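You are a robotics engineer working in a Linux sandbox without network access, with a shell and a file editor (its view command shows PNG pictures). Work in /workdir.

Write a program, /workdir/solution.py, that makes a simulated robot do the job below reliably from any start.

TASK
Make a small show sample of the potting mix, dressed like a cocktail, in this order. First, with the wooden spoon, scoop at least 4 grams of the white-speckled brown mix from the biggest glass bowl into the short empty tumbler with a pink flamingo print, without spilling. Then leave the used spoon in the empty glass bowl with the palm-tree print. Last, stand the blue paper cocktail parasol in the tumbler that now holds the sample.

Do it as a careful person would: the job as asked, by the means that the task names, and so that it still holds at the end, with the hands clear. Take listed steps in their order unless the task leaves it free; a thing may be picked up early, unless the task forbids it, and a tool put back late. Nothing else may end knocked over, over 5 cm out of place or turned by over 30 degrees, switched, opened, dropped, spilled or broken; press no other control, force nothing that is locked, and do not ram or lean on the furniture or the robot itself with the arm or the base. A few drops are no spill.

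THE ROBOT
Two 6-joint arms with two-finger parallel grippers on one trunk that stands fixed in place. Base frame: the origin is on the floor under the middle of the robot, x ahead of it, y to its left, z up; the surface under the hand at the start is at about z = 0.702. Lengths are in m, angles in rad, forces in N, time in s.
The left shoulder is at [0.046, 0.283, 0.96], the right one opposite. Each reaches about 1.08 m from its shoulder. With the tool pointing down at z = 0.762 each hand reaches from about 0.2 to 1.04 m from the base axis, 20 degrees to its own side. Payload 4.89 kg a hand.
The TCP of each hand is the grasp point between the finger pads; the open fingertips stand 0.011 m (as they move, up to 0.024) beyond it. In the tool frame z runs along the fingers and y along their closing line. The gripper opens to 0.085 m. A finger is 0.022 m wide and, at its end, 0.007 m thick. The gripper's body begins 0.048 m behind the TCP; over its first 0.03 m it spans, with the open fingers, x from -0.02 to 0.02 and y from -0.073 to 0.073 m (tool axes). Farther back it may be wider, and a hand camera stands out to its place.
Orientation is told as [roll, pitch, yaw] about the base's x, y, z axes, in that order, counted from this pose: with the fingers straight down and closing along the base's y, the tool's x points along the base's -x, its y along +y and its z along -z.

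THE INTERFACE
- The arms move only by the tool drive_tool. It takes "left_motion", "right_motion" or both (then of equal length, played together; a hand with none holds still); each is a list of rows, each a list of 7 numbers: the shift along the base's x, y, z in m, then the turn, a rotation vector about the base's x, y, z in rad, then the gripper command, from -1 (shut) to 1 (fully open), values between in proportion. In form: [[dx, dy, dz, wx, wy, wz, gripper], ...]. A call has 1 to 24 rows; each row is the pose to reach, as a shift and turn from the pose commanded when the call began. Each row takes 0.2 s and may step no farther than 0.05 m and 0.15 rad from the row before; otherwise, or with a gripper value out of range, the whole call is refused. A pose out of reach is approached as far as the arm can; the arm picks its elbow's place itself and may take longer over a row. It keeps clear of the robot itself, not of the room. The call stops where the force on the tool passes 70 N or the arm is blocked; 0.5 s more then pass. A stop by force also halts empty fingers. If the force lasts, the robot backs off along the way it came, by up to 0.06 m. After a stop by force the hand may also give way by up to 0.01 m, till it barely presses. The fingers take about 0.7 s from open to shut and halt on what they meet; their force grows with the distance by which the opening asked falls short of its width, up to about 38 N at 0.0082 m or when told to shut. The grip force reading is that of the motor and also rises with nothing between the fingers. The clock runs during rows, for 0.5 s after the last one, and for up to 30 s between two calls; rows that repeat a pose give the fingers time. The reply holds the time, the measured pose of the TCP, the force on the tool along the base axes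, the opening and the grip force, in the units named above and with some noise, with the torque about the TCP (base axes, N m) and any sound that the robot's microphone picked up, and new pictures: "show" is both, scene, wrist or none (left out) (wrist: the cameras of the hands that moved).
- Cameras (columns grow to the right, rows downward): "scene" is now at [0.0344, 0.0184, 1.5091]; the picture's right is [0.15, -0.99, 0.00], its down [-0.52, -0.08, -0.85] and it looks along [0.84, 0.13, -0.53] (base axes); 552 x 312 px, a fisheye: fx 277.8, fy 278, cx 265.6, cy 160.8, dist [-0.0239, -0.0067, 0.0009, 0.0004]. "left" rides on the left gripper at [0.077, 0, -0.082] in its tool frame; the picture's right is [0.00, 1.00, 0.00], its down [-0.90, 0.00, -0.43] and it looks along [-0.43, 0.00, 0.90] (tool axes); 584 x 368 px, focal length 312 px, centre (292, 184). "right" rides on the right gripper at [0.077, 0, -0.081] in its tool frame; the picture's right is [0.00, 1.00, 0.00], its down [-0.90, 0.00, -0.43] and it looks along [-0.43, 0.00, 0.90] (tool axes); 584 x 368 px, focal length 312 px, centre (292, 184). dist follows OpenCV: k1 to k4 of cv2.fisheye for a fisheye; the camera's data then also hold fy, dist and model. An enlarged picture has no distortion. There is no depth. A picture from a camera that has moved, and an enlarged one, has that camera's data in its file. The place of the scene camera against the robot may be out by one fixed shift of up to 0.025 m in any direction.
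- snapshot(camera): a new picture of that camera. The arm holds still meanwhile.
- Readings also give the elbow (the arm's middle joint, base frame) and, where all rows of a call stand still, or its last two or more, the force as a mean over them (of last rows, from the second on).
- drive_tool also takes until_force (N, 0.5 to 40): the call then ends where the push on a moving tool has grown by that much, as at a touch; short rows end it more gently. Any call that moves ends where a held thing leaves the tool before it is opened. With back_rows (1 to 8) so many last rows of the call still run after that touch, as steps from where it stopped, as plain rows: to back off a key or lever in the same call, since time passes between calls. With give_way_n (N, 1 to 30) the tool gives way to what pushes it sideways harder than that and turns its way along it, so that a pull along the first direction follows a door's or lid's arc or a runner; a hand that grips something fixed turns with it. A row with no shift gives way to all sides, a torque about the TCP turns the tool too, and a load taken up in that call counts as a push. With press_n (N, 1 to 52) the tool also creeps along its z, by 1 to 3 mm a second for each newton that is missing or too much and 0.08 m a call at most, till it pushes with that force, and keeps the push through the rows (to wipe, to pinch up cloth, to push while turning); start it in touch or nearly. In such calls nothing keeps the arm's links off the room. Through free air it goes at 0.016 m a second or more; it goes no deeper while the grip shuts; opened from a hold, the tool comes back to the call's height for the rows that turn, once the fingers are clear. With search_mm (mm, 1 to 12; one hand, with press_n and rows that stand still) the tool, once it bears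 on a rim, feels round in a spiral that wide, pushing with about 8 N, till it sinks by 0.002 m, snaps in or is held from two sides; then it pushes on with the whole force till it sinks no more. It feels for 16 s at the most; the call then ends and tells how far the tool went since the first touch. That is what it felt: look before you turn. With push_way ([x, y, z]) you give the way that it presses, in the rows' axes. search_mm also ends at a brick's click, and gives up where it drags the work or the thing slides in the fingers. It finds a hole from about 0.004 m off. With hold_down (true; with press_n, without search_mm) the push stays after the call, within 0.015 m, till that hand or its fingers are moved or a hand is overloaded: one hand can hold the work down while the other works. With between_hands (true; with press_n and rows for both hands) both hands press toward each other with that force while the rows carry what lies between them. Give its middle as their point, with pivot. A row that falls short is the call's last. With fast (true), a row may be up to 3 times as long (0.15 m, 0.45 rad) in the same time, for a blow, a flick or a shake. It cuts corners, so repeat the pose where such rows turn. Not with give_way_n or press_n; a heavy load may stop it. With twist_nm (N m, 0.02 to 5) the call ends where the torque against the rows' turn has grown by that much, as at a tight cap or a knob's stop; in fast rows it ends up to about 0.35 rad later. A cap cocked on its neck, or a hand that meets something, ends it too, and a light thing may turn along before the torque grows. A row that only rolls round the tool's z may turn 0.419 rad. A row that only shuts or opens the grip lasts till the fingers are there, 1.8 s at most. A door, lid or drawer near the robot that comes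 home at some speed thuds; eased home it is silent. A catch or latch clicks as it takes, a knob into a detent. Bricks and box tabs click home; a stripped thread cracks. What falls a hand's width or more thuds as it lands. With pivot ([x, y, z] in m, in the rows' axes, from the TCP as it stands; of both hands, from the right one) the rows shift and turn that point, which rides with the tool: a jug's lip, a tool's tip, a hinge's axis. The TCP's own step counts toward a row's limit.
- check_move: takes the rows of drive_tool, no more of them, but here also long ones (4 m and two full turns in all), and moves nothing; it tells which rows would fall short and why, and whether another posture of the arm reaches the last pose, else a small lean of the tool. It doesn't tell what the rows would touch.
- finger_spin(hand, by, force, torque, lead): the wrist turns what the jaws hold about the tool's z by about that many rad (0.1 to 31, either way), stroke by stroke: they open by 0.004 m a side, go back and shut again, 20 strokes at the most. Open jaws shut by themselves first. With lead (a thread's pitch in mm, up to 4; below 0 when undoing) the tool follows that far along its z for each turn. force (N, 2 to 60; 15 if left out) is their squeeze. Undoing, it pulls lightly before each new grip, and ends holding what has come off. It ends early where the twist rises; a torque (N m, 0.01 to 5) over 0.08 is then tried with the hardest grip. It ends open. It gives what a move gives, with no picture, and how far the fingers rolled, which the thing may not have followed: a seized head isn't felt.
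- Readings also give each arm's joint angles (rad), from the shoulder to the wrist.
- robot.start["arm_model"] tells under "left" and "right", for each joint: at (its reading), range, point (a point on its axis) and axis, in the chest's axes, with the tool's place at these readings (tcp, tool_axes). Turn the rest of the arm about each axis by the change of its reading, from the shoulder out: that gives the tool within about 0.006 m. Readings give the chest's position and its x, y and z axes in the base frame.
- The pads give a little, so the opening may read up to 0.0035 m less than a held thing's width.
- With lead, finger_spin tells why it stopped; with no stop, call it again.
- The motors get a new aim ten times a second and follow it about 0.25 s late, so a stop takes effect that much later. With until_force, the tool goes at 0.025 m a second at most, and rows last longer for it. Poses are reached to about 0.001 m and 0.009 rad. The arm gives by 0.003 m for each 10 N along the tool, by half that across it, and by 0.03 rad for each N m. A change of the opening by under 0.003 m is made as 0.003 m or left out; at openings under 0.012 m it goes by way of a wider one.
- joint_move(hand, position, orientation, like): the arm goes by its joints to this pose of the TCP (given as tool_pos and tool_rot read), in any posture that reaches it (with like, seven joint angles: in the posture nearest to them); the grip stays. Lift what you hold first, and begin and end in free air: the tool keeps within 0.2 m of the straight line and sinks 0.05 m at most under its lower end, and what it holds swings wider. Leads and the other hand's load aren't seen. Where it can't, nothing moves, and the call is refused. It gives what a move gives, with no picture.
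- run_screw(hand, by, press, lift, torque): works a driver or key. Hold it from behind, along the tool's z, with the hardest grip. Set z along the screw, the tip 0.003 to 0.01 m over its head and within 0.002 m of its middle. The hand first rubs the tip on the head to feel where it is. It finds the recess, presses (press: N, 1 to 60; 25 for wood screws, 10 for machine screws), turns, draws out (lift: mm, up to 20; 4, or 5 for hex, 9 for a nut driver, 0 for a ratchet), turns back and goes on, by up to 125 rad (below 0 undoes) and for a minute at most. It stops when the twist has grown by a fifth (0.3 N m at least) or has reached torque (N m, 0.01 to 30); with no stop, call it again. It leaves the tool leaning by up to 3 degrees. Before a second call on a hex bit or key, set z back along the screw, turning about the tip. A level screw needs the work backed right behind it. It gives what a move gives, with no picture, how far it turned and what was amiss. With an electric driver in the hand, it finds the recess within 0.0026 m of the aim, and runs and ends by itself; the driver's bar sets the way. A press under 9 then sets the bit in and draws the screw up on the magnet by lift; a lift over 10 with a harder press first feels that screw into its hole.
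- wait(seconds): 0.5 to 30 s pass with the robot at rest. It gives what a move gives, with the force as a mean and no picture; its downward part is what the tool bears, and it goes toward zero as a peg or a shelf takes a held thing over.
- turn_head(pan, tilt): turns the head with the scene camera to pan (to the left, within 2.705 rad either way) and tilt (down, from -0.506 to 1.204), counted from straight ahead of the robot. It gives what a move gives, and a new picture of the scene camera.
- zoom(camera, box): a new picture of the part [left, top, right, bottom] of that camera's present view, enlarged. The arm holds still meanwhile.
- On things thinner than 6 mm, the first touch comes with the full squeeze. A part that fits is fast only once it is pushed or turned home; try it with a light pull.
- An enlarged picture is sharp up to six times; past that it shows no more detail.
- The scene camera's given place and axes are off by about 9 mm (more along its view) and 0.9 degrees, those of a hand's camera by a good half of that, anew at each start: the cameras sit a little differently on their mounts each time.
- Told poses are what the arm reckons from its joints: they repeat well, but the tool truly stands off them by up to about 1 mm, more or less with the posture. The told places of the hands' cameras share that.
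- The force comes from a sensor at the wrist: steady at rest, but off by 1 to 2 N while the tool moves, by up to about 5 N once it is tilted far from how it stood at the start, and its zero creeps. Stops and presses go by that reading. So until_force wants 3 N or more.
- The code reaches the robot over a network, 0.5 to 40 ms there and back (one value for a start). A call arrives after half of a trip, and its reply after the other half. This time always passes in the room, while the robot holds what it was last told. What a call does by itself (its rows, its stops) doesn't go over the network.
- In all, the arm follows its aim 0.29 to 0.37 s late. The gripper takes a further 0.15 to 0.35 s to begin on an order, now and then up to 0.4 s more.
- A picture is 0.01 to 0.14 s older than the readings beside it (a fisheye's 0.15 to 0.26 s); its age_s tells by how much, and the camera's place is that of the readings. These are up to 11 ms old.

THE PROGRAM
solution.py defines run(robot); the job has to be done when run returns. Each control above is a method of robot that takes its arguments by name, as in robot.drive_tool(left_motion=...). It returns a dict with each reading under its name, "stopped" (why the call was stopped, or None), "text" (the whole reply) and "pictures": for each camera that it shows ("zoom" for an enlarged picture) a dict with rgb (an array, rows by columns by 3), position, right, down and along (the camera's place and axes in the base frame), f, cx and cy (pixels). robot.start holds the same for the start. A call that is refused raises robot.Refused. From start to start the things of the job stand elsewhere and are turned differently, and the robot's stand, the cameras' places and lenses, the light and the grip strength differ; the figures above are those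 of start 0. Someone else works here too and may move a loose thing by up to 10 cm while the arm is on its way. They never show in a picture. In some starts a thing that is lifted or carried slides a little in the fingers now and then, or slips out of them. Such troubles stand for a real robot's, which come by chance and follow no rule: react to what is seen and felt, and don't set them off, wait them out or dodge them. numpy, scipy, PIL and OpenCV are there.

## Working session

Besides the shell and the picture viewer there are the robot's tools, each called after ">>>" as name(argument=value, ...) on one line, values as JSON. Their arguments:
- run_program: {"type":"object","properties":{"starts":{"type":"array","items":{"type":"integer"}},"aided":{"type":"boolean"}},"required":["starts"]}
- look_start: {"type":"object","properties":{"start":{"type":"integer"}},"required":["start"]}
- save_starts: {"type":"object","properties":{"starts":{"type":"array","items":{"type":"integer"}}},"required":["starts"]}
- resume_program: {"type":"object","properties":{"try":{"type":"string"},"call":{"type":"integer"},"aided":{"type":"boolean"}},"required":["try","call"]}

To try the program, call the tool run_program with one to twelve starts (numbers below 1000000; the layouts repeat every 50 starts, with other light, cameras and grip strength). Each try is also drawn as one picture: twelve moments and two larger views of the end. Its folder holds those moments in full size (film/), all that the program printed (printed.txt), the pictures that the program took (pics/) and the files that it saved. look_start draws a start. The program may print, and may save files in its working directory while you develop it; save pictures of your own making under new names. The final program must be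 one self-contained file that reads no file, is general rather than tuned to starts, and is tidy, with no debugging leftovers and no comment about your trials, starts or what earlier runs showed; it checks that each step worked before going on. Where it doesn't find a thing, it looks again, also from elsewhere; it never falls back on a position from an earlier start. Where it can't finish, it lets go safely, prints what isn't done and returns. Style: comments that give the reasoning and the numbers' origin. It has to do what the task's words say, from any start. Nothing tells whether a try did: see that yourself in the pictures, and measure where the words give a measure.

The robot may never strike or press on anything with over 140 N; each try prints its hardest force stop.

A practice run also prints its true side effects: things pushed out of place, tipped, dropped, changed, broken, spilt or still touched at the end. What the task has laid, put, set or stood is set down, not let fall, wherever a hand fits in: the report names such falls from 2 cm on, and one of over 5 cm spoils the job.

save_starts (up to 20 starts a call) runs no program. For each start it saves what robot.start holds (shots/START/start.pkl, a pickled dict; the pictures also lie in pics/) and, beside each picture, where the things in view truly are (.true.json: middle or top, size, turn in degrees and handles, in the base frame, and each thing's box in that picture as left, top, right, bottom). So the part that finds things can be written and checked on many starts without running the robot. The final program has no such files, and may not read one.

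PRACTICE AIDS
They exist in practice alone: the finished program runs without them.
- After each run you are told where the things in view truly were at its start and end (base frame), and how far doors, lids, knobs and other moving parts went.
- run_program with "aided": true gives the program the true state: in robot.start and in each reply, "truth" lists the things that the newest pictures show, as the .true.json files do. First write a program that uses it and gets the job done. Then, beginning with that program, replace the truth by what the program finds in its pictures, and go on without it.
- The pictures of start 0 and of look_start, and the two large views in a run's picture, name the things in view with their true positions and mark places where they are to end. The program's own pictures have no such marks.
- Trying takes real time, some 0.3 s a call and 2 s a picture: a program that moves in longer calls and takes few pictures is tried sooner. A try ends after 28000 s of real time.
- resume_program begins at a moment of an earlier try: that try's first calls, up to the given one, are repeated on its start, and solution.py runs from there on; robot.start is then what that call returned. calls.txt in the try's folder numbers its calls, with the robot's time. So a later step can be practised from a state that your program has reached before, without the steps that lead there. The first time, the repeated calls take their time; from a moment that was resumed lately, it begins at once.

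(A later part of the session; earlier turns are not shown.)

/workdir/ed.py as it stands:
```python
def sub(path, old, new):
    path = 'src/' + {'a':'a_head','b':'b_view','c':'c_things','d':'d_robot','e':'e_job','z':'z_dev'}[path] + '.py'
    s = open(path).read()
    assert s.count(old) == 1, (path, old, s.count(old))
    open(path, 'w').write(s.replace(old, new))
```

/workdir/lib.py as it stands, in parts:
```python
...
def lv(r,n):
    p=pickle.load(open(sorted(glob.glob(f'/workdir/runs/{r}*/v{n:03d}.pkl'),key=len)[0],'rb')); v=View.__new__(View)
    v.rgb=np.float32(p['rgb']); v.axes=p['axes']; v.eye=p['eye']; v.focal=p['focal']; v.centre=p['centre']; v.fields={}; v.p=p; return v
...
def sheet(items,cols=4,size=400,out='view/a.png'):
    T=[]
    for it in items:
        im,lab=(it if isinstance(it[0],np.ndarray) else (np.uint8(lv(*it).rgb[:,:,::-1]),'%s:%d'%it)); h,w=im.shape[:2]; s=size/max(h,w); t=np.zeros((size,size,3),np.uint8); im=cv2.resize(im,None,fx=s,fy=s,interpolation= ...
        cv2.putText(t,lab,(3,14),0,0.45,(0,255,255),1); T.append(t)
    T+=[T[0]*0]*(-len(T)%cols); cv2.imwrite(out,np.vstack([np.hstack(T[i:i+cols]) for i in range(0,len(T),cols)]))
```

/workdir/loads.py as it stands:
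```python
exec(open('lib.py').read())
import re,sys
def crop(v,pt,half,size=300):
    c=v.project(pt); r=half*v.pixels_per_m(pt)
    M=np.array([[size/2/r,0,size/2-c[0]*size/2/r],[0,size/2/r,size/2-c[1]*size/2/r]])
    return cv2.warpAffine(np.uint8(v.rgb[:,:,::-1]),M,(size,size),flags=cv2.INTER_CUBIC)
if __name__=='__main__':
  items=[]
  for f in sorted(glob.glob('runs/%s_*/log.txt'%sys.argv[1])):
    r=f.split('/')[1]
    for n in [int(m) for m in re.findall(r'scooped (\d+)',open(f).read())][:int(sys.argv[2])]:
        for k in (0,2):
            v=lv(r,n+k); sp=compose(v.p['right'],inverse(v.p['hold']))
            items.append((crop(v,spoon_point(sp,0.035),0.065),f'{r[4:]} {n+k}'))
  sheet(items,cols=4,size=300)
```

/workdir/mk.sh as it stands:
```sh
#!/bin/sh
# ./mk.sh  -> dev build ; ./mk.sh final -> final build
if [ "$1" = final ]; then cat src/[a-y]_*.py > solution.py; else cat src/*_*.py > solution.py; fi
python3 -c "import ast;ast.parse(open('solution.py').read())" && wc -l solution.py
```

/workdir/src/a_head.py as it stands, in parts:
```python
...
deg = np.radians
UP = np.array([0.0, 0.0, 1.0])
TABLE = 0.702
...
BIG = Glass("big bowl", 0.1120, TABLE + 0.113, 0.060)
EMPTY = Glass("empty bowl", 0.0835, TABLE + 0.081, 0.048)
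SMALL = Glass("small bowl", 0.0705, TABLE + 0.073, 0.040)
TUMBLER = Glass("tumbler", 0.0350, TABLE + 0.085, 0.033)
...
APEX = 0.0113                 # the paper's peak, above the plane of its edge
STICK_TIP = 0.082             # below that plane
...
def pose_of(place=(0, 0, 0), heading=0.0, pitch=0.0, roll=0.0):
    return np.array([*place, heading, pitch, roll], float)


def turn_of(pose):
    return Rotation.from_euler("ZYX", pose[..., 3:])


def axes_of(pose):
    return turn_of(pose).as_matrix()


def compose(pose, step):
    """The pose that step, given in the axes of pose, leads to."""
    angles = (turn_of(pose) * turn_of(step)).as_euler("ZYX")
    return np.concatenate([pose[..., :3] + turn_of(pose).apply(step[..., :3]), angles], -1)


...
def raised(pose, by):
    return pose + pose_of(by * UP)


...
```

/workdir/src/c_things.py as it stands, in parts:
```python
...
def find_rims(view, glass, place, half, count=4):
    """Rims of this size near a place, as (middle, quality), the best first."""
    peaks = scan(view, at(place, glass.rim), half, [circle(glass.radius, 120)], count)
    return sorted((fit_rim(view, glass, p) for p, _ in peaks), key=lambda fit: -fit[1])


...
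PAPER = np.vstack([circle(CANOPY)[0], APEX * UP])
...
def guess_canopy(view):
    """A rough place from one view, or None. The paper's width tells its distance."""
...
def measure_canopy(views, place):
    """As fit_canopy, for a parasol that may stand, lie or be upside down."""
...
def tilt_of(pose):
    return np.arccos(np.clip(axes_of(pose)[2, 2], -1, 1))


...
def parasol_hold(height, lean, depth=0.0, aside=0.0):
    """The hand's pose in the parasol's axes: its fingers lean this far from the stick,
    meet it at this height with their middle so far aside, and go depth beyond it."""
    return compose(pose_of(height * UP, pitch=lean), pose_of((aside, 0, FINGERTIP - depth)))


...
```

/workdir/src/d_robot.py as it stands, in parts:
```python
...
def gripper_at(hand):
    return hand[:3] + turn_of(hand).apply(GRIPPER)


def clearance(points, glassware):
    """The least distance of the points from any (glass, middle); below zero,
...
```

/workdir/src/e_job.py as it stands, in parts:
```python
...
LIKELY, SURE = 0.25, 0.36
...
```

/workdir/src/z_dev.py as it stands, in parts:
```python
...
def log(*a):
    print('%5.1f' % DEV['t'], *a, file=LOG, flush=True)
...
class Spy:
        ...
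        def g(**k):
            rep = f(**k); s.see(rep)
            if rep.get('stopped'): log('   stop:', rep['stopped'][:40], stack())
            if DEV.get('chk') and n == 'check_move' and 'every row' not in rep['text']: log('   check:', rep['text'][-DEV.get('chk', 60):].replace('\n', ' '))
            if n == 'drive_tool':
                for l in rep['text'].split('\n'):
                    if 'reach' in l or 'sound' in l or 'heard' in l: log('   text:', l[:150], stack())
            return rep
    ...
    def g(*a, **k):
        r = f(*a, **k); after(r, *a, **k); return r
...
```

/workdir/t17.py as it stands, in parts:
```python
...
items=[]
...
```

>>> run_program(starts=[0,2,3,5,8,11], aided=true)

```text
start 0: the program ran to its end; ended at 179 s after 455 calls; force stops 0; side effects: none; picture: runs/075_start0/film.png
truly, at the start (base frame, m): wooden spoon middle [0.545, -0.165, 0.71], turned 88.0 degrees; big palm-print bowl middle [0.9, -0.105, 0.758], turned -90.0 degrees; flamingo tumbler middle [0.387, -0.022, 0.745], turned 75.0 degrees; medium palm-print bowl middle [0.675, -0.175, 0.742], turned -85.0 degrees; paper cocktail parasol middle [0.921, 0.12, 0.83], turned -85.0 degrees; small nursery pot middle [0.595, -0.42, 0.744], turned -90.0 degrees; potted climbing plant middle [0.79, -0.37, 0.815], turned -90.0 degrees; small flamingo bowl middle [0.71, 0.195, 0.738], turned -35.0 degrees; plain glass tumbler middle [0.615, 0.325, 0.745], turned -20.0 degrees; palm-print tumbler middle [0.74, 0.335, 0.745], turned 0.0 degrees; flour scoop middle [0.565, 0.13, 0.723], turned -86.0 degrees; flamingo stirrer middle [0.938, 0.129, 0.808], turned -89.0 degrees; spotted paper straw middle [0.942, 0.115, 0.825], turned -88.0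 degrees; small palm-print bowl middle [0.725, 0.025, 0.738], turned -70.0 degrees; potted tradescantia middle [0.909, 0.259, 0.863], turned -90.0 degrees; kitchen scale middle [0.635, -0.625, 0.711], turned -90.0 degrees
truly, at the end (base frame, m): wooden spoon middle [0.545, -0.165, 0.71], turned 88.0 degrees; big palm-print bowl middle [0.9, -0.105, 0.758], turned -90.0 degrees; flamingo tumbler middle [0.387, -0.022, 0.745], turned 75.0 degrees; medium palm-print bowl middle [0.675, -0.175, 0.742], turned -85.0 degrees; paper cocktail parasol middle [0.777, 0.141, 0.748], turned 133.0 degrees; small palm-print bowl middle [0.725, 0.025, 0.738], turned -70.0 degrees; flour scoop middle [0.565, 0.13, 0.723], turned -86.0 degrees; small flamingo bowl middle [0.71, 0.195, 0.738], turned -35.0 degrees; flamingo stirrer middle [0.936, 0.128, 0.809], turned -87.0 degrees; spotted paper straw middle [0.941, 0.114, 0.825], turned -87.0 degrees; tall flamingo glass middle [0.929, 0.121, 0.782], turned -90.0 degrees; plain glass tumbler middle [0.615, 0.325, 0.745], turned -20.0 degrees; small nursery pot middle [0.595, -0.42, 0.744], turned -90.0 degrees; palm-print tumbler middle [0.74, 0.335, 0.745], turned 0.0 degrees; potted tradescantia middle [0.909, 0.259, 0.863], turned -90.0 degrees
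truly, parts that move: left table drawer slides from 0 (shut) to 300 (open) mm: 0 at the start, 0 to 0 on the way, 0 at the end
K dropped 0.00 ([0.853, 0.116, 0.72], 70) L78 ok 11 48
K dropped 0.06 ([0.777, 0.141, 0.748], 154) miss miss miss miss miss miss miss miss miss miss miss miss miss miss n.py", line 923, in tries
    raise GiveUp(trouble)
<run_path>.GiveUp: the parasol doesn't come to stand in the tumbler

start 2: the program ran to its end; ended at 331 s after 445 calls; force stops 0; side effects: parasol was dropped, not set down; picture: runs/075_start2/film.png
truly, at the start (base frame, m): wooden spoon middle [0.595, -0.165, 0.71], turned 88.0 degrees; big palm-print bowl middle [0.95, -0.106, 0.758], turned -90.0 degrees; flamingo tumbler middle [0.448, 0.01, 0.745], turned -57.0 degrees; medium palm-print bowl middle [0.725, -0.175, 0.742], turned -85.0 degrees; paper cocktail parasol middle [0.971, 0.119, 0.83], turned -85.0 degrees; plain glass tumbler middle [0.665, 0.325, 0.745], turned -20.0 degrees; small flamingo bowl middle [0.76, 0.195, 0.738], turned -35.0 degrees; palm-print tumbler middle [0.79, 0.335, 0.745], turned 0.0 degrees; flour scoop middle [0.615, 0.13, 0.723], turned -86.0 degrees; small nursery pot middle [0.645, -0.42, 0.744], turned -90.0 degrees; potted climbing plant middle [0.84, -0.37, 0.815], turned -90.0 degrees; small palm-print bowl middle [0.775, 0.025, 0.738], turned -70.0 degrees; potted tradescantia middle [0.959, 0.258, 0.863], turned -90.0 degrees
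truly, at the end (base frame, m): wooden spoon middle [0.595, -0.165, 0.71], turned 88.0 degrees; big palm-print bowl middle [0.95, -0.106, 0.758], turned -90.0 degrees; flamingo tumbler middle [0.448, 0.01, 0.745], turned -57.0 degrees; medium palm-print bowl middle [0.725, -0.175, 0.742], turned -85.0 degrees; paper cocktail parasol middle [0.426, -0.003, 0.76], turned -68.0 degrees
truly, parts that move: pull-out reading board slides from 0 (shut) to 150 (open) mm: 150 at the start, 150 to 150 on the way, 150 at the end; left table drawer slides from 0 (shut) to 300 (open) mm: 0 at the start, 0 to 0 on the way, 0 at the end
K dropped 0.00 ([0.894, 0.116, 0.72], 70) L78 ok 8 53
K dropped 0.73 ([0.531, 0.031, 0.72], 70) S laid L78 ok 10 98
K dropped 0.07 ([0.902, 0.141, 0.72], 70) miss miss L78 ok 10 81

start 3: the program ran to its end; ended at 376 s after 515 calls; force stops 0; side effects: none; picture: runs/075_start3/film.png
truly, at the start (base frame, m): wooden spoon middle [0.421, -0.089, 0.71], turned 93.0 degrees; big palm-print bowl middle [0.85, -0.106, 0.758], turned -90.0 degrees; flamingo tumbler middle [0.283, -0.039, 0.745], turned -2.0 degrees; medium palm-print bowl middle [0.625, -0.175, 0.742], turned -85.0 degrees; paper cocktail parasol middle [0.871, 0.119, 0.83], turned -85.0 degrees; small flamingo bowl middle [0.66, 0.195, 0.738], turned -35.0 degrees; palm-print tumbler middle [0.69, 0.335, 0.745], turned 0.0 degrees; plain glass tumbler middle [0.565, 0.325, 0.745], turned -20.0 degrees; flamingo stirrer middle [0.888, 0.129, 0.808], turned -89.0 degrees; potted tradescantia middle [0.859, 0.259, 0.863], turned -90.0 degrees; spotted paper straw middle [0.892, 0.115, 0.825], turned -88.0 degrees; flour scoop middle [0.515, 0.13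, 0.723], turned -86.0 degrees; small palm-print bowl middle [0.675, 0.025, 0.738], turned -70.0 degrees; tall flamingo glass middle [0.879, 0.12, 0.782], turned -90.0 degrees; small nursery pot middle [0.545, -0.42, 0.744], turned -90.0 degrees; potted climbing plant middle [0.74, -0.37, 0.815], turned -90.0 degrees
truly, at the end (base frame, m): wooden spoon middle [0.421, -0.089, 0.71], turned 93.0 degrees; big palm-print bowl middle [0.85, -0.106, 0.758], turned -90.0 degrees; flamingo tumbler middle [0.283, -0.039, 0.745], turned -2.0 degrees; medium palm-print bowl middle [0.625, -0.175, 0.742], turned -85.0 degrees; paper cocktail parasol middle [0.26, -0.052, 0.76], turned 33.0 degrees; small nursery pot middle [0.545, -0.42, 0.744], turned -90.0 degrees; plain glass tumbler middle [0.565, 0.325, 0.745], turned -20.0 degrees
truly, parts that move: pull-out reading board slides from 0 (shut) to 150 (open) mm: 150 at the start, 150 to 150 on the way, 150 at the end; left table drawer slides from 0 (shut) to 300 (open) mm: 0 at the start, 0 to 0 on the way, 0 at the end
K dropped 0.00 ([0.802, 0.113, 0.72], 70) miss miss miss miss miss L78 ok 11 123
K dropped 0.06 ([0.804, 0.096, 0.72], 70) L78 ok 12 51
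K dropped 0.77 ([0.27, 0.026, 0.745], 148) S laid L78 ok 9 100

start 5: the program ran to its end; ended at 340 s after 490 calls; force stops 0; side effects: none; picture: runs/075_start5/film.png
truly, at the start (base frame, m): wooden spoon middle [0.545, -0.115, 0.71], turned 88.0 degrees; big palm-print bowl middle [0.9, -0.056, 0.758], turned -90.0 degrees; flamingo tumbler middle [0.413, -0.037, 0.745], turned -17.0 degrees; medium palm-print bowl middle [0.675, -0.125, 0.742], turned -85.0 degrees; paper cocktail parasol middle [0.921, 0.169, 0.83], turned -85.0 degrees; potted climbing plant middle [0.79, -0.32, 0.815], turned -90.0 degrees; small nursery pot middle [0.595, -0.37, 0.744], turned -90.0 degrees; plain glass tumbler middle [0.615, 0.375, 0.745], turned -20.0 degrees; small flamingo bowl middle [0.71, 0.245, 0.738], turned -35.0 degrees; flour scoop middle [0.565, 0.18, 0.723], turned -86.0 degrees; palm-print tumbler middle [0.74, 0.385, 0.745], turned 0.0 degrees; kitchen scale middle [0.635, -0.575, 0.711], turned -90.0 degrees; small palm-print bowl middle [0.725, 0.075, 0.738], turned -70.0 degrees; flamingo stirrer middle [0.938, 0.179, 0.808], turned -89.0 degrees; potted tradescantia middle [0.909, 0.308, 0.863], turned -90.0 degrees; flamingo tumbler middle [0.979, -0.21, 0.745], turned -90.0 degrees
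truly, at the end (base frame, m): wooden spoon middle [0.545, -0.115, 0.71], turned 88.0 degrees; big palm-print bowl middle [0.9, -0.056, 0.758], turned -90.0 degrees; flamingo tumbler middle [0.413, -0.037, 0.745], turned -17.0 degrees; medium palm-print bowl middle [0.675, -0.125, 0.742], turned -85.0 degrees; paper cocktail parasol middle [0.389, -0.05, 0.76], turned -53.0 degrees; small nursery pot middle [0.595, -0.37, 0.744], turned -90.0 degrees; plain glass tumbler middle [0.615, 0.375, 0.745], turned -20.0 degrees
truly, parts that move: pull-out reading board slides from 0 (shut) to 150 (open) mm: 150 at the start, 150 to 150 on the way, 150 at the end; left table drawer slides from 0 (shut) to 300 (open) mm: 0 at the start, 0 to 0 on the way, 0 at the end
K dropped 0.00 ([0.844, 0.164, 0.72], 70) L78 LOST K ok 10 63
K dropped 0.78 ([0.518, -0.012, 0.724], 66) miss miss L-78 ok 12 93
K dropped 0.10 ([0.837, 0.132, 0.72], 70) S laid L78 ok 9 85

start 8: the program ran to its end; ended at 428 s after 588 calls; force stops 0; side effects: parasol was dropped, not set down; picture: runs/075_start8/film.png
truly, at the start (base frame, m): wooden spoon middle [0.505, -0.204, 0.71], turned -83.0 degrees; big palm-print bowl middle [0.9, -0.106, 0.758], turned -90.0 degrees; flamingo tumbler middle [0.387, -0.084, 0.745], turned 21.0 degrees; medium palm-print bowl middle [0.675, -0.175, 0.742], turned -85.0 degrees; paper cocktail parasol middle [0.921, 0.119, 0.83], turned -85.0 degrees; flour scoop middle [0.565, 0.13, 0.723], turned -86.0 degrees; small nursery pot middle [0.595, -0.42, 0.744], turned -90.0 degrees; small palm-print bowl middle [0.725, 0.025, 0.738], turned -70.0 degrees; small flamingo bowl middle [0.71, 0.195, 0.738], turned -35.0 degrees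; potted climbing plant middle [0.79, -0.37, 0.815], turned -90.0 degrees; plain glass tumbler middle [0.615, 0.325, 0.745], turned -20.0 degrees; palm-print tumbler middle [0.74, 0.335, 0.745], turned 0.0 degrees; tall flamingo glass middle [0.929, 0.12, 0.782], turned -90.0 degrees; potted tradescantia middle [0.909, 0.258, 0.863], turned -90.0 degrees
truly, at the end (base frame, m): wooden spoon middle [0.505, -0.204, 0.71], turned -83.0 degrees; big palm-print bowl middle [0.9, -0.106, 0.758], turned -90.0 degrees; flamingo tumbler middle [0.387, -0.084, 0.745], turned 20.0 degrees; medium palm-print bowl middle [0.675, -0.175, 0.742], turned -85.0 degrees; paper cocktail parasol middle [0.362, -0.097, 0.761], turned 177.0 degrees; small nursery pot middle [0.595, -0.42, 0.744], turned -90.0 degrees
truly, parts that move: pull-out reading board slides from 0 (shut) to 150 (open) mm: 150 at the start, 150 to 150 on the way, 150 at the end; left table drawer slides from 0 (shut) to 300 (open) mm: 0 at the start, 0 to 0 on the way, 0 at the end
K dropped 0.00 ([0.858, 0.11, 0.722], 68) L78 LOST L78 ok 10 97
LOST K dropped 0.11 ([0.832, 0.085, 0.72], 70) S laid L78 ok 8 87
K dropped 0.79 ([0.468, -0.044, 0.72], 70) S laid L78 LOST K ok 6 114

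start 11: the program ran to its end; ended at 265 s after 449 calls; force stops 0; side effects: none; picture: runs/075_start11/film.png
truly, at the start (base frame, m): wooden spoon middle [0.495, -0.115, 0.71], turned 88.0 degrees; big palm-print bowl middle [0.85, -0.056, 0.758], turned -90.0 degrees; flamingo tumbler middle [0.284, 0.03, 0.745], turned -90.0 degrees; medium palm-print bowl middle [0.625, -0.125, 0.742], turned -85.0 degrees; paper cocktail parasol middle [0.871, 0.169, 0.83], turned -85.0 degrees; potted climbing plant middle [0.74, -0.32, 0.815], turned -90.0 degrees; small nursery pot middle [0.545, -0.37, 0.744], turned -90.0 degrees; flour scoop middle [0.515, 0.18, 0.723], turned -86.0 degrees; small flamingo bowl middle [0.66, 0.245, 0.738], turned -35.0 degrees; plain glass tumbler middle [0.565, 0.375, 0.745], turned -20.0 degrees; small palm-print bowl middle [0.675, 0.075, 0.738], turned -70.0 degrees; palm-print tumbler middle [0.69, 0.385, 0.745], turned 0.0 degrees; kitchen scale middle [0.585, -0.575, 0.711], turned -90.0 degrees
truly, at the end (base frame, m): wooden spoon middle [0.495, -0.115, 0.71], turned 88.0 degrees; big palm-print bowl middle [0.85, -0.056, 0.758], turned -90.0 degrees; flamingo tumbler middle [0.28, -0.063, 0.745], turned -87.0 degrees; medium palm-print bowl middle [0.625, -0.125, 0.742], turned -85.0 degrees; paper cocktail parasol middle [0.698, 0.158, 0.745], turned -160.0 degrees; small palm-print bowl middle [0.675, 0.075, 0.738], turned -70.0 degrees; flour scoop middle [0.515, 0.18, 0.723], turned -86.0 degrees; small flamingo bowl middle [0.66, 0.245, 0.738], turned -35.0 degrees; tall flamingo glass middle [0.879, 0.17, 0.782], turned -90.0 degrees; small nursery pot middle [0.545, -0.37, 0.744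], turned -90.0 degrees; plain glass tumbler middle [0.565, 0.375, 0.745], turned -20.0 degrees; potted tradescantia middle [0.859, 0.309, 0.863], turned -90.0 degrees; potted climbing plant middle [0.74, -0.32, 0.815], turned -90.0 degrees; palm-print tumbler middle [0.69, 0.385, 0.745], turned 0.0 degrees; kitchen scale tare button middle [0.499, -0.63, 0.721], slid to -0.0 (shut 0.0, open 0.002)
truly, parts that move: kitchen scale tare button slides from 0 (shut) to 2 (open) mm: -0 at the start, -0 to -0 on the way, -0 at the end; pull-out reading board slides from 0 (shut) to 150 (open) mm: 150 at the start, 150 to 150 on the way, 150 at the end; left table drawer slides from 0 (shut) to 300 (open) mm: 0 at the start, 0 to 0 on the way, 0 at the end
K dropped 0.00 ([0.802, 0.152, 0.72], 70) L78 ok 12 49
K dropped 0.76 ([0.391, 0.058, 0.72], 70) L78 ok 8 52
K dropped 0.05 ([0.698, 0.158, 0.745], 148) miss miss miss miss miss miss miss miss miss miss miss miss miss miss n.py", line 923, in tries
    raise GiveUp(trouble)
<run_path>.GiveUp: the parasol doesn't come to stand in the tumbler
```

```bash
cd /workdir && for s in 5 8; do grep -v 'canopy\|track\|stirrer\|straw' runs/075_start$s/log.txt | tr -s ' ' | cut -c1-130; done
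```

```text
 8.2 mount left [ 1 2 -1] 0.0
 11.1 head True [-11 -1 7] ('big bowl', [900, -56], array([0, 0])) ('empty bowl', [675, -125], array([0, 0])) ('tumbler', [413, -3
 17.4 easiest 1 35 0.0 [ -3.6 -33. 6.6]
 30.9 parasol taken True 0.0032 [-1 1 0]
 32.8 * MOVED paper cocktail parasol [ -1 4 -156] tilt 70 
 32.8 text: heard: thud 
 39.7 DROPPED 0 ([0.844, 0.164, 0.72], 70)
 44.9 easiest 7 27 78.0 [-5.5 8.4 -2. ]
 63.3 parasol taken True 0.0027 [ 1 0 -4]
 63.3 easiest 1 27 78.0 [ 49.4 71.6 -11.2]
 65.9 stop: stopped in row 10 (left hand): the held stand_parasol>set_parasol>close_in
 65.9 text: heard: thud stand_parasol>set_parasol>close_in
 71.3 easiest 1 35 0.0 [ -4.1 -17.7 13.2]
 81.3 parasol taken True 0.0032 [ 0 0 -1]
 81.3 easiest 1 35 0.0 [-0. -6.1 3.5]
 89.6 stop: stopped in row 2 (left hand): the force stand_parasol>set_parasol
 93.0 parasol set -150.0 [-1 0 -1]
108.5 easiest 1 35 0.0 [-1.4 -7.5 10.4]
119.4 parasol taken True 0.0036 [ 0 -1 0]
123.2 * MOVED paper cocktail parasol [ -18 -27 -148] tilt 66 
123.2 text: heard: thud 
130.5 DROPPED 0.7823892744322789 ([0.518, -0.012, 0.724], 66)
136.3 easiest 7 27 -78.0 [ 3.1 -13.1 -1.3]
155.2 parasol taken False 0.0201 
158.7 easiest 7 -43 -70.0 [ 2.4 -3.9 -1. ]
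167.2 parasol taken False 0.0201 
171.0 easiest 7 27 -78.0 [ -3.3 -15.2 -29.1]
189.9 parasol taken True 0.0032 [-1 0 -3]
189.9 easiest 1 27 -78.0 [-120.8 -72.4 16.5]
200.1 stop: stopped in row 2 (left hand): the force stand_parasol>set_parasol
202.2 * MOVED paper cocktail parasol [-1 -4 -1] tilt 12 stand_parasol>set_parasol
203.6 parasol set -150.0 [ 0 -1 -1]
230.1 easiest 1 35 0.0 [-2.2 -7.7 16.3]
241.0 parasol taken True 0.0036 [0 2 0]
246.9 * MOVED paper cocktail parasol [ -16 -17 -153] tilt 70 
254.2 DROPPED 0.10273753202134331 ([0.837, 0.132, 0.72], 70)
259.6 easiest 7 -43 70.0 [ 7.7 -3.2 2.4]
279.6 parasol taken True 0.0036 [0 0 2]
279.6 easiest 1 None
279.6 parasol set -150.0 False
279.6 easiest 1 -43 70.0 [ 0. -5. 0.]
291.9 * MOVED paper cocktail parasol [ 3 0 -6] tilt 70 stand_parasol>lay_parasol
296.8 easiest 7 27 78.0 [-0.1 8.5 -1. ]
314.5 parasol taken True 0.0036 [ 0 -1 2]
314.5 easiest 1 27 78.0 [ 49.4 71.6 -11.2]
327.5 parasol set -150.0 [-2 0 -1]
 9.1 mount left [ 1 1 -3] 0.2
 11.4 head True [1 3 4] ('big bowl', [900, -106], array([0, 0])) ('empty bowl', [675, -175], array([0, 0])) ('tumbler', [387, -84]
 18.1 easiest 1 35 0.0 [ -3.4 -31.9 6.4]
 31.6 parasol taken True 0.0036 [ 0 -3 0]
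 33.4 * MOVED paper cocktail parasol [ 13 1 -156] tilt 68 
 33.4 text: heard: thud 
 40.9 DROPPED 0 ([0.858, 0.11, 0.722], 68)
 46.6 easiest 7 27 78.0 [ 5. 10.6 -4.2]
 65.7 parasol taken True 0.0032 [-4 12 2]
 65.7 easiest 1 27 78.0 [ 49.4 71.6 -11.2]
 69.2 stop: stopped in row 14 (left hand): the held stand_parasol>set_parasol>close_in
 69.2 text: heard: thud stand_parasol>set_parasol>close_in
 87.5 easiest 7 27 78.0 [-89.6 8.9 2.9]
108.8 parasol taken True 0.0032 [ 0 -2 1]
108.8 easiest 1 27 78.0 [ 49.4 71.6 -11.2]
125.5 parasol set -150.0 [-1 0 -1]
144.5 easiest 1 35 0.0 [-0. -8. 9.5]
155.0 stop: stopped in row 5 (left hand): the held t take_parasol
169.3 easiest 1 35 0.0 [-0. -6.4 3.7]
180.3 parasol taken True 0.0036 [ 2 -1 0]
186.5 * MOVED paper cocktail parasol [ -13 -11 -152] tilt 70 
186.5 text: heard: thud 
193.9 DROPPED 0.11498169205813757 ([0.832, 0.085, 0.72], 70)
199.7 easiest 7 -43 70.0 [12.6 -3.4 3.9]
220.1 parasol taken True 0.0036 [-1 0 2]
220.1 easiest 1 None
220.1 parasol set -150.0 False
220.1 easiest 1 -43 70.0 [ 0. -5. 0.]
232.7 * MOVED paper cocktail parasol [ 5 0 -9] tilt 70 stand_parasol>lay_parasol
237.7 easiest 7 27 78.0 [0.1 8.5 0. ]
255.8 parasol taken True 0.0032 [-1 0 0]
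255.8 easiest 1 27 78.0 [ 49.4 71.6 -11.2]
269.3 parasol set -150.0 [-1 0 -1]
288.3 easiest 1 35 0.0 [-0. -7.5 10.1]
299.4 parasol taken True 0.0036 [-1 0 0]
303.2 * MOVED paper cocktail parasol [ -42 -9 -154] tilt 70 
303.2 text: heard: thud 
312.9 DROPPED 0.7909349616678261 ([0.468, -0.044, 0.72], 70)
319.0 easiest 7 -51 70.0 [3.4 0.3 1.3]
333.9 stop: stopped in row 2 (left hand): the force stand_parasol>take_parasol
338.4 parasol taken True 0.004 [ 8 0 -2]
338.4 easiest 1 None
338.4 parasol set -150.0 False
338.4 easiest 1 -51 70.0 [ 0. -5. 0.]
347.6 stop: stopped in row 6 (left hand): the force stand_parasol>lay_parasol
354.5 easiest 7 27 78.0 [0.4 8.5 2.5]
373.6 parasol taken True 0.0036 [0 0 1]
373.6 easiest 1 27 78.0 [ 49.4 71.6 -11.2]
380.6 stop: stopped in row 2 (left hand): the held t stand_parasol>set_parasol
395.7 easiest 1 35 0.0 [ -4.7 12.2 -21.5]
406.8 parasol taken True 0.0036 [0 2 0]
406.8 easiest 1 35 0.0 [-0. -6.1 3.5]
417.6 parasol set -150.0 [-2 0 0]
```

```bash
cd /workdir && cat > t36.py <<'EOF'
import glob,re,sys
for f in sorted(glob.glob('runs/%s_*/log.txt'%sys.argv[1])):
    L=[re.sub(' +',' ',l) for l in open(f).read().split('\n')]
    for i,l in enumerate(L):
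        if 'easiest 7 27' in l:
            j=next(k for k in range(i,len(L)) if 'parasol taken' in L[k] or k==len(L)-1)
            cs=[c for c in L[i:j] if re.search(r'canopy \d+ [2-9]',c)]
            print(f[9:16],l.split('27 ')[1],'|',cs[-1].split(' ',4)[-1] if cs else '', '|',[re.search(r'\[.*\]',m)[0] if 'MOVED' in m else 'stop' for m in L[i:j] if 'MOVED p' in m or 'stop:' in m],L[j].split('taken')[-1], 'LOST' if any('the held' in m for m in L[j:j+6]) else '')
EOF
python3 t36.py 075
```

```text
start0/ 78.0 [-4.1 8.3 -1.4] | 2 [823 119 731] 70.1 70 miss 0.2 [0 1 0] | []  True 0.0032 [9 0 1] 
start11 78.0 [11.5 8.4 0.6] | 2 [772 148 731] 69.9 70 miss 0.1 [1 1 0] | []  True 0.0032 [ 3 -4 0] 
start11 78.0 [ 7.9 8.8 -17.1] | [361 58 730] 69.6 70 miss 0.2 [-1 -1 0] | []  True 0.0037 [ 0 -1 2] 
start2/ 78.0 [-3.8 9.1 -1.4] | 2 [864 118 732] 69.4 70 miss 0.2 [ 0 -1 0] | []  True 0.0031 [-1 0 -1] 
start2/ 78.0 [91.2 8.9 7.6] | [423 214 732] 69.4 70 miss 0.2 [ 0 0 -1] | []  True 0.0031 [0 1 0] 
start2/ 78.0 [-18.8 8.8 1.8] |  | ['stop']  False 0.0195  
start2/ 78.0 [-10.2 12.1 -40.7] |  | ['stop']  False 0.0195  
start2/ 78.0 [-22. 9.4 16. ] | [873 150 732] 69.8 70 miss 0.1 [ 1 0 -1] | []  True 0.0031 [-1 1 -1] 
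start3/ 78.0 [ -4.3 8.6 -16.8] |  | ['stop']  False 0.0204  
start3/ 78.0 [-6.5 8.1 -7.3] |  | ['stop']  False 0.02  
start3/ 78.0 [ -2.3 9.4 -31.3] |  | ['stop']  False 0.02  
start3/ 78.0 [-6.5 8.5 -6.6] |  | ['stop']  False 0.02  
start3/ 78.0 [-7.8 7.8 -2.7] | [772 115 731] 69.6 70 miss 0.2 [ 0 -2 1] | []  True 0.0037 [4 0 0] 
start3/ 78.0 [ 7.3 9.1 -12.7] | [774 92 731] 69.9 70 miss 0.2 [ 0 -2 0] | []  True 0.0033 [5 1 1] 
start3/ 78.0 [82.5 9.1 -2.8] | [350 223 731] 69.7 70 miss 0.2 [ 0 -1 0] | []  True 0.0033 [-2 -1 0] 
start5/ 78.0 [-5.5 8.4 -2. ] | 2 [815 167 731] 69.9 70 miss 0.2 [1 0 1] | []  True 0.0027 [ 1 0 -4] LOST
start5/ -78.0 [ 3.1 -13.1 -1.3] |  | []  False 0.0201  
start5/ -78.0 [ -3.3 -15.2 -29.1] |  | []  True 0.0032 [-1 0 -3] 
start5/ 78.0 [-0.1 8.5 -1. ] | [423 162 731] 69.0 70 miss 0.2 [1 0 1] | []  True 0.0036 [ 0 -1 2] 
start8/ 78.0 [ 5. 10.6 -4.2] | 2 [828 108 733] 67.9 68 miss 0.2 [ 0 -1 0] | []  True 0.0032 [-4 12 2] LOST
start8/ 78.0 [-89.6 8.9 2.9] | [506 29 731] 69.2 70 miss 0.2 [-1 0 0] | []  True 0.0032 [ 0 -2 1] 
start8/ 78.0 [0.1 8.5 0. ] | [426 116 731] 69.6 70 miss 0.2 [0 0 1] | []  True 0.0032 [-1 0 0] 
start8/ 78.0 [0.4 8.5 2.5] | [421 116 731] 69.6 70 miss 0.2 [0 0 0] | []  True 0.0036 [0 0 1] LOST
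```

```bash
cd /workdir && sed -n '/DROPPED 0 /,/parasol taken/p' runs/075_start5/log.txt | tr -s ' ' | cut -c1-110; cat > t35.py <<'EOF'
exec(open('loads.py').read().split("if __name__")[0])
sheet([('075_start5',20),('075_start5',21),('075_start5',22),('075_start2',20),('075_start2',21),('075_start2',22)],cols=3,size=400)
for r in ('075_start5','075_start2'):
  for n in (20,21,22):
    p=lv(r,n).p; print(r,n,p['left'][:3],np.degrees(p['left'][3:]),p['truth']['paper cocktail parasol'])
EOF
python3 t35.py
```

```text
 39.7 DROPPED 0 ([0.844, 0.164, 0.72], 70)
 44.9 canopy 15 2 [818 165 731] 110.4 70 miss 0.2 [ 1 1 60]
 44.9 canopy 15 2 [818 165 731] 69.6 70 miss 0.2 [ 1 -1 4]
 44.9 easiest 7 27 78.0 [-5.5 8.4 -2. ]
 52.5 canopy 17 1 [815 167 732] 69.6 70 miss 0.1 [1 0 1]
 52.5 canopy 17 1 [815 167 732] 69.6 70 miss 0.1 [1 0 1]
 55.2 canopy 18 1 [815 167 731] 69.6 70 miss 0.2 [0 0 1]
 55.2 canopy 18 2 [815 167 731] 69.9 70 miss 0.2 [1 0 1]
 57.5 canopy 19 1 [842 164 699] 69.9 70 miss 4.4 [-21 1 38]
 60.8 canopy 20 1 [969 225 500] 69.9 70 miss 2.6 [-163 81 218]
 63.3 parasol taken True 0.0027 [ 1 0 -4]
075_start5 20 [0.794 0.17  0.753] [-5.615  7.907 -2.406] {'name': 'paper cocktail parasol', 'centre': [0.844, 0.164, 0.72], 'size': [0.067, 0.067, 0.1], 'yaw': -88.0, 'tilt': 70, 'foot_top_z': [0.663, 0.778]}
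075_start5 21 [0.802 0.171 0.908] [-6.131  8.48  -1.891] {'name': 'paper cocktail parasol', 'centre': [0.855, 0.164, 0.873], 'size': [0.067, 0.067, 0.1], 'yaw': -86.0, 'tilt': 68, 'foot_top_z': [0.812, 0.933]}
075_start5 22 [0.696 0.165 1.01 ] [ 0.115 -8.079 -0.172] {'name': 'paper cocktail parasol', 'centre': [0.783, 0.134, 0.749], 'size': [0.067, 0.067, 0.1], 'yaw': -52.0, 'tilt': 19, 'foot_top_z': [0.69, 0.809]}
075_start2 20 [0.844 0.121 0.754] [-4.469  8.709 -1.776] {'name': 'paper cocktail parasol', 'centre': [0.894, 0.116, 0.72], 'size': [0.067, 0.067, 0.1], 'yaw': -87.0, 'tilt': 70, 'foot_top_z': [0.662, 0.778]}
075_start2 21 [0.851 0.121 0.908] [-4.985  8.709 -1.833] {'name': 'paper cocktail parasol', 'centre': [0.902, 0.116, 0.875], 'size': [0.067, 0.067, 0.1], 'yaw': -87.0, 'tilt': 70, 'foot_top_z': [0.817, 0.933]}
075_start2 22 [0.451 0.023 0.934] [76.318 77.922  1.604] {'name': 'paper cocktail parasol', 'centre': [0.447, 0.011, 0.874], 'size': [0.067, 0.067, 0.1], 'yaw': 6.0, 'tilt': 1, 'foot_top_z': [0.823, 0.925]}
```

View /workdir/view/a.png

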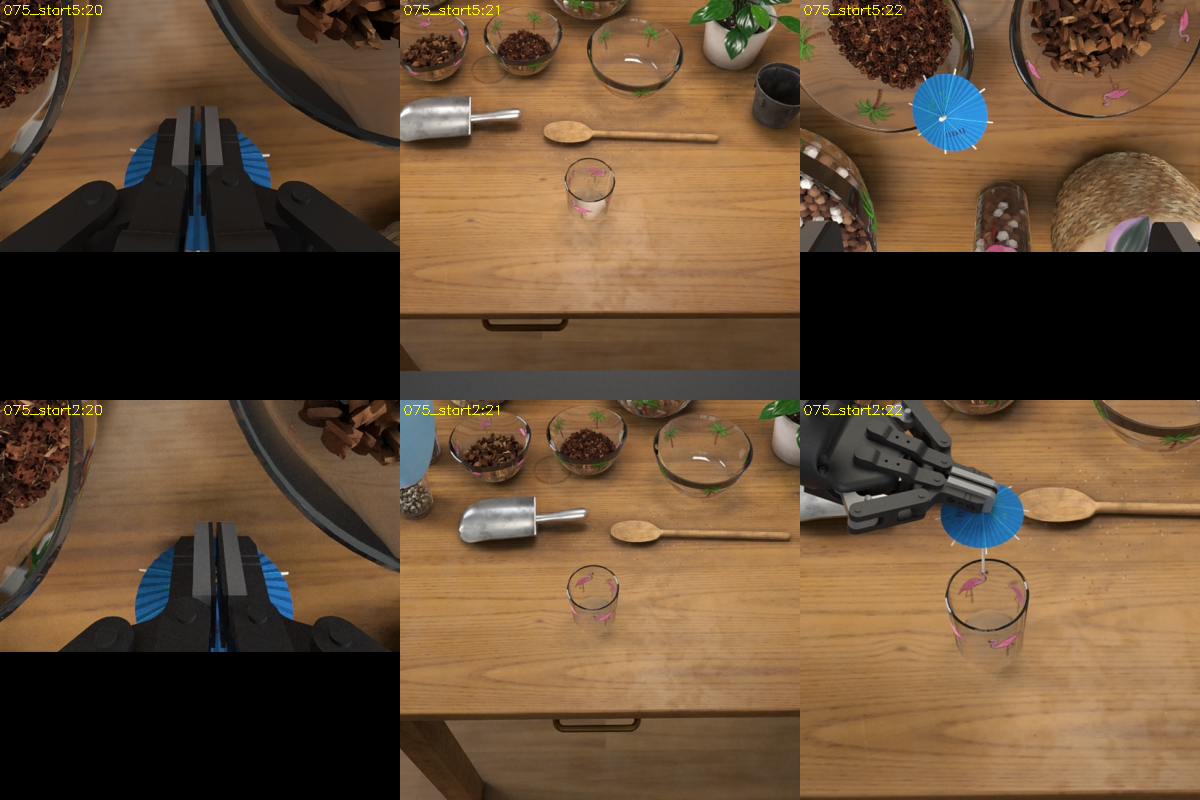

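```bash
cd /workdir && for s in 0 11; do tac runs/075_start$s/log.txt | sed '/DROPPED/q' | tac | tr -s ' ' | cut -c1-110 | head -14; done; cat > t35.py <<'EOF'
exec(open('loads.py').read().split("if __name__")[0])
it=[]
for r in ('075_start0','075_start11'):
    L=open(f'runs/{r}/log.txt').read().split('DROPPED')[-1]
    n=int(re.search(r'canopy (\d+)',L)[1]); it+=[(r,n-1),(r,n),(r,n+1)]
sheet(it,cols=3,size=400)
EOF
python3 t35.py
```

```text
117.6 DROPPED 0.06414072328336226 ([0.777, 0.141, 0.748], 154)
123.1 canopy 40 2 [789 131 718] 26.6 154 miss 0.2 [ 0 1 66]
123.1 canopy 40 2 [789 131 718] 153.5 154 miss 0.2 [ 0 -1 -1]
123.1 easiest 7 None
123.1 parasol taken False 0.0851 
127.0 canopy 43 2 [791 132 716] 26.0 154 miss 0.3 [ 1 0 68]
127.0 canopy 43 2 [791 132 716] 154.0 154 miss 0.4 [ 1 0 -3]
127.0 easiest 7 None
127.0 parasol taken False 0.0851 
130.9 canopy 46 2 [791 133 716] 155.1 154 miss 0.6 [ 2 -1 -3]
130.9 canopy 46 2 [791 133 716] 24.9 154 miss 0.6 [ 2 1 68]
130.9 easiest 7 None
130.9 parasol taken False 0.0851 
134.9 canopy 49 2 [790 132 717] 27.0 154 miss 0.3 [ 0 0 67]
200.8 DROPPED 0.0503806074058307 ([0.698, 0.158, 0.745], 148)
206.1 canopy 66 2 [717 159 714] 149.6 148 miss 0.3 [-3 1 -4]
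206.1 canopy 66 2 [717 159 714] 30.4 148 miss 0.3 [-3 -1 68]
206.1 easiest 7 None
206.1 parasol taken False 0.0849 
210.5 canopy 69 2 [718 159 712] 150.7 148 miss 0.5 [-4 2 -6]
210.5 canopy 69 2 [718 159 712] 29.3 148 miss 0.5 [-4 -2 71]
210.5 easiest 7 None
210.5 parasol taken False 0.0849 
214.7 canopy 72 2 [718 159 713] 28.6 148 miss 0.4 [ 3 3 70]
214.7 canopy 72 2 [718 159 713] 151.4 148 miss 0.4 [ 3 -3 -6]
214.7 easiest 7 None
214.7 parasol taken False 0.0849 
218.8 canopy 75 2 [720 159 710] 29.1 148 miss 0.6 [-3 5 73]
```

View /workdir/view/a.png

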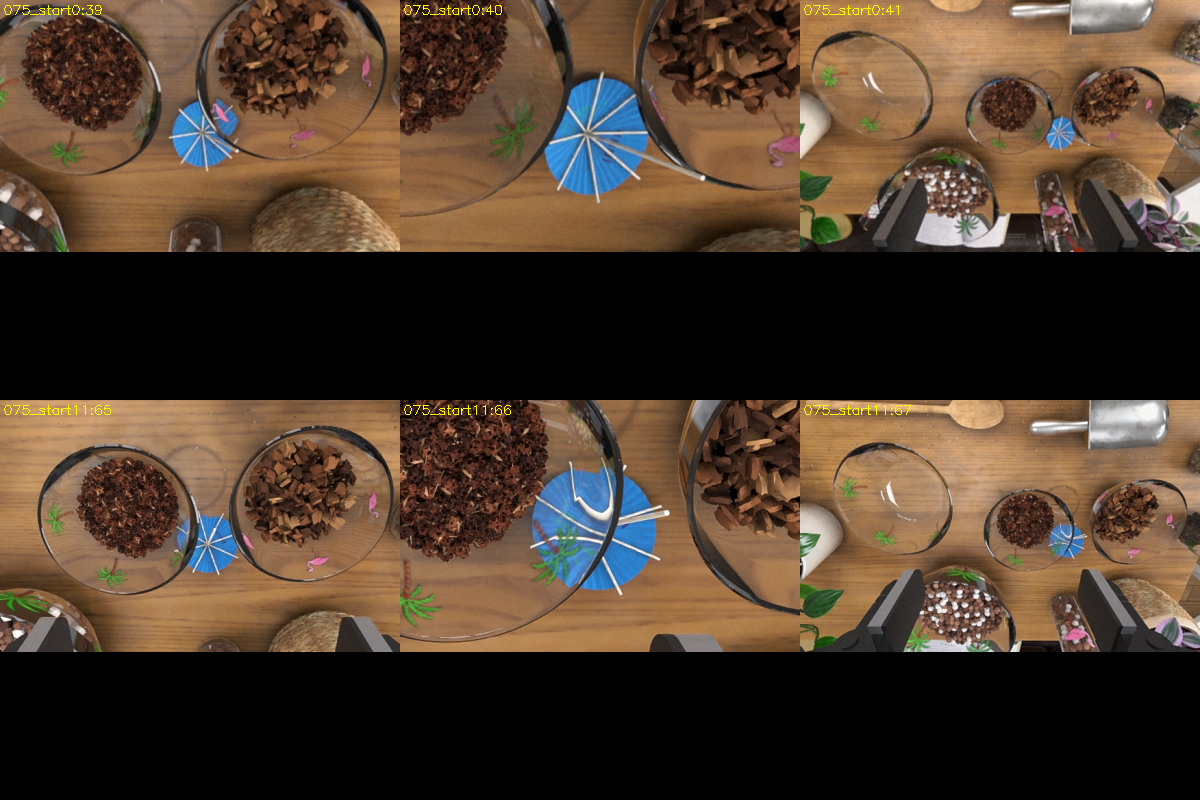

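```bash
cd /workdir && cat > t35.py <<'EOF'
exec(open('loads.py').read().split("if __name__")[0])
for r,n in (('075_start0',40),('075_start11',66)):
  v=lv(r,n+1); a,b=lv(r,n-1),lv(r,n)
  pose,miss=measure_canopy([a,b],guess_canopy(a)); pose=raised(pose,max(0, TABLE - pose[2] - turn_of(pose).apply([*PAPER, -STICK_TIP * UP])[:, 2].min())); print(pose[:3],np.degrees(tilt_of(pose)),axes_of(pose)[:,2], compose(pose,pose_of(-STICK_TIP*UP))[:3])
  places={g:v.p['places'][g.name] for g in (BIG,EMPTY,TUMBLER)}
  small=[(SMALL,m) for m,q in find_rims(v,SMALL,pose,0.25) if q>SURE]
  gl=[*places.items(),*small]
  for lean,height,depth in itertools.product((130,140,150),(0.005,0.008,0.012),(0.004,)):
    h=parasol_hold(height-STICK_TIP,deg(lean),depth)
    out=[]
    for turn in range(0,360,15):
        hand=compose(pose,compose(pose_of(heading=deg(turn)),h)); pts=gripper_at(hand)
        if tilt_of(hand)>deg(70): continue
        cl=min(clearance(pts+back*axes_of(hand)[:,2],gl) for back in (0,.06,.12))
        if pts[:,2].min()<TABLE+0.001 or cl<0.002: continue
        out.append('%s c%d'%(np.round(np.degrees(hand[3:])).astype(int).tolist(),cl*1000))
    print(lean,height,*out[:6])
EOF
python3 t35.py
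```

```text
[0.789 0.131 0.718] 153.47836748045145 [ 0.358 -0.267 -0.895] [0.76  0.153 0.792]
130 0.005 [146, -24, 2] c4 [135, -24, -5] c3
130 0.008 [146, -24, 2] c2
130 0.012
140 0.005 [158, -15, 9] c2 [146, -14, 2] c6 [134, -14, -5] c4 [-132, -43, 35] c2
140 0.008 [146, -14, 2] c3 [134, -14, -5] c2
140 0.012
150 0.005 [159, -5, 8] c4 [147, -4, 2] c7 [134, -4, -5] c5 [121, -6, -11] c2 [83, -19, -27] c2 [71, -25, -29] c2
150 0.008 [147, -4, 2] c4 [134, -4, -5] c3
150 0.012
[0.717 0.159 0.718] 149.60974317836303 [ 0.498  0.087 -0.863] [0.676 0.151 0.789]
130 0.005 [-168, -20, 2] c2
130 0.008
130 0.012
140 0.005 [-167, -10, 2] c3 [-179, -10, -6] c2
140 0.008
140 0.012
150 0.005 [-167, 0, 2] c4 [-180, 0, -6] c4 [167, -2, -13] c3
150 0.008 [-167, 0, 2] c2
150 0.012
```

```bash
cd /workdir && python3 - <<'EOF'
from ed import sub
sub('e', 'parasol_hold(APEX + 0.0015, deg(78 * side)', 'parasol_hold(APEX + 0.001, deg(78 * side)')
EOF
./mk.sh
```

```text
1554 solution.py
```

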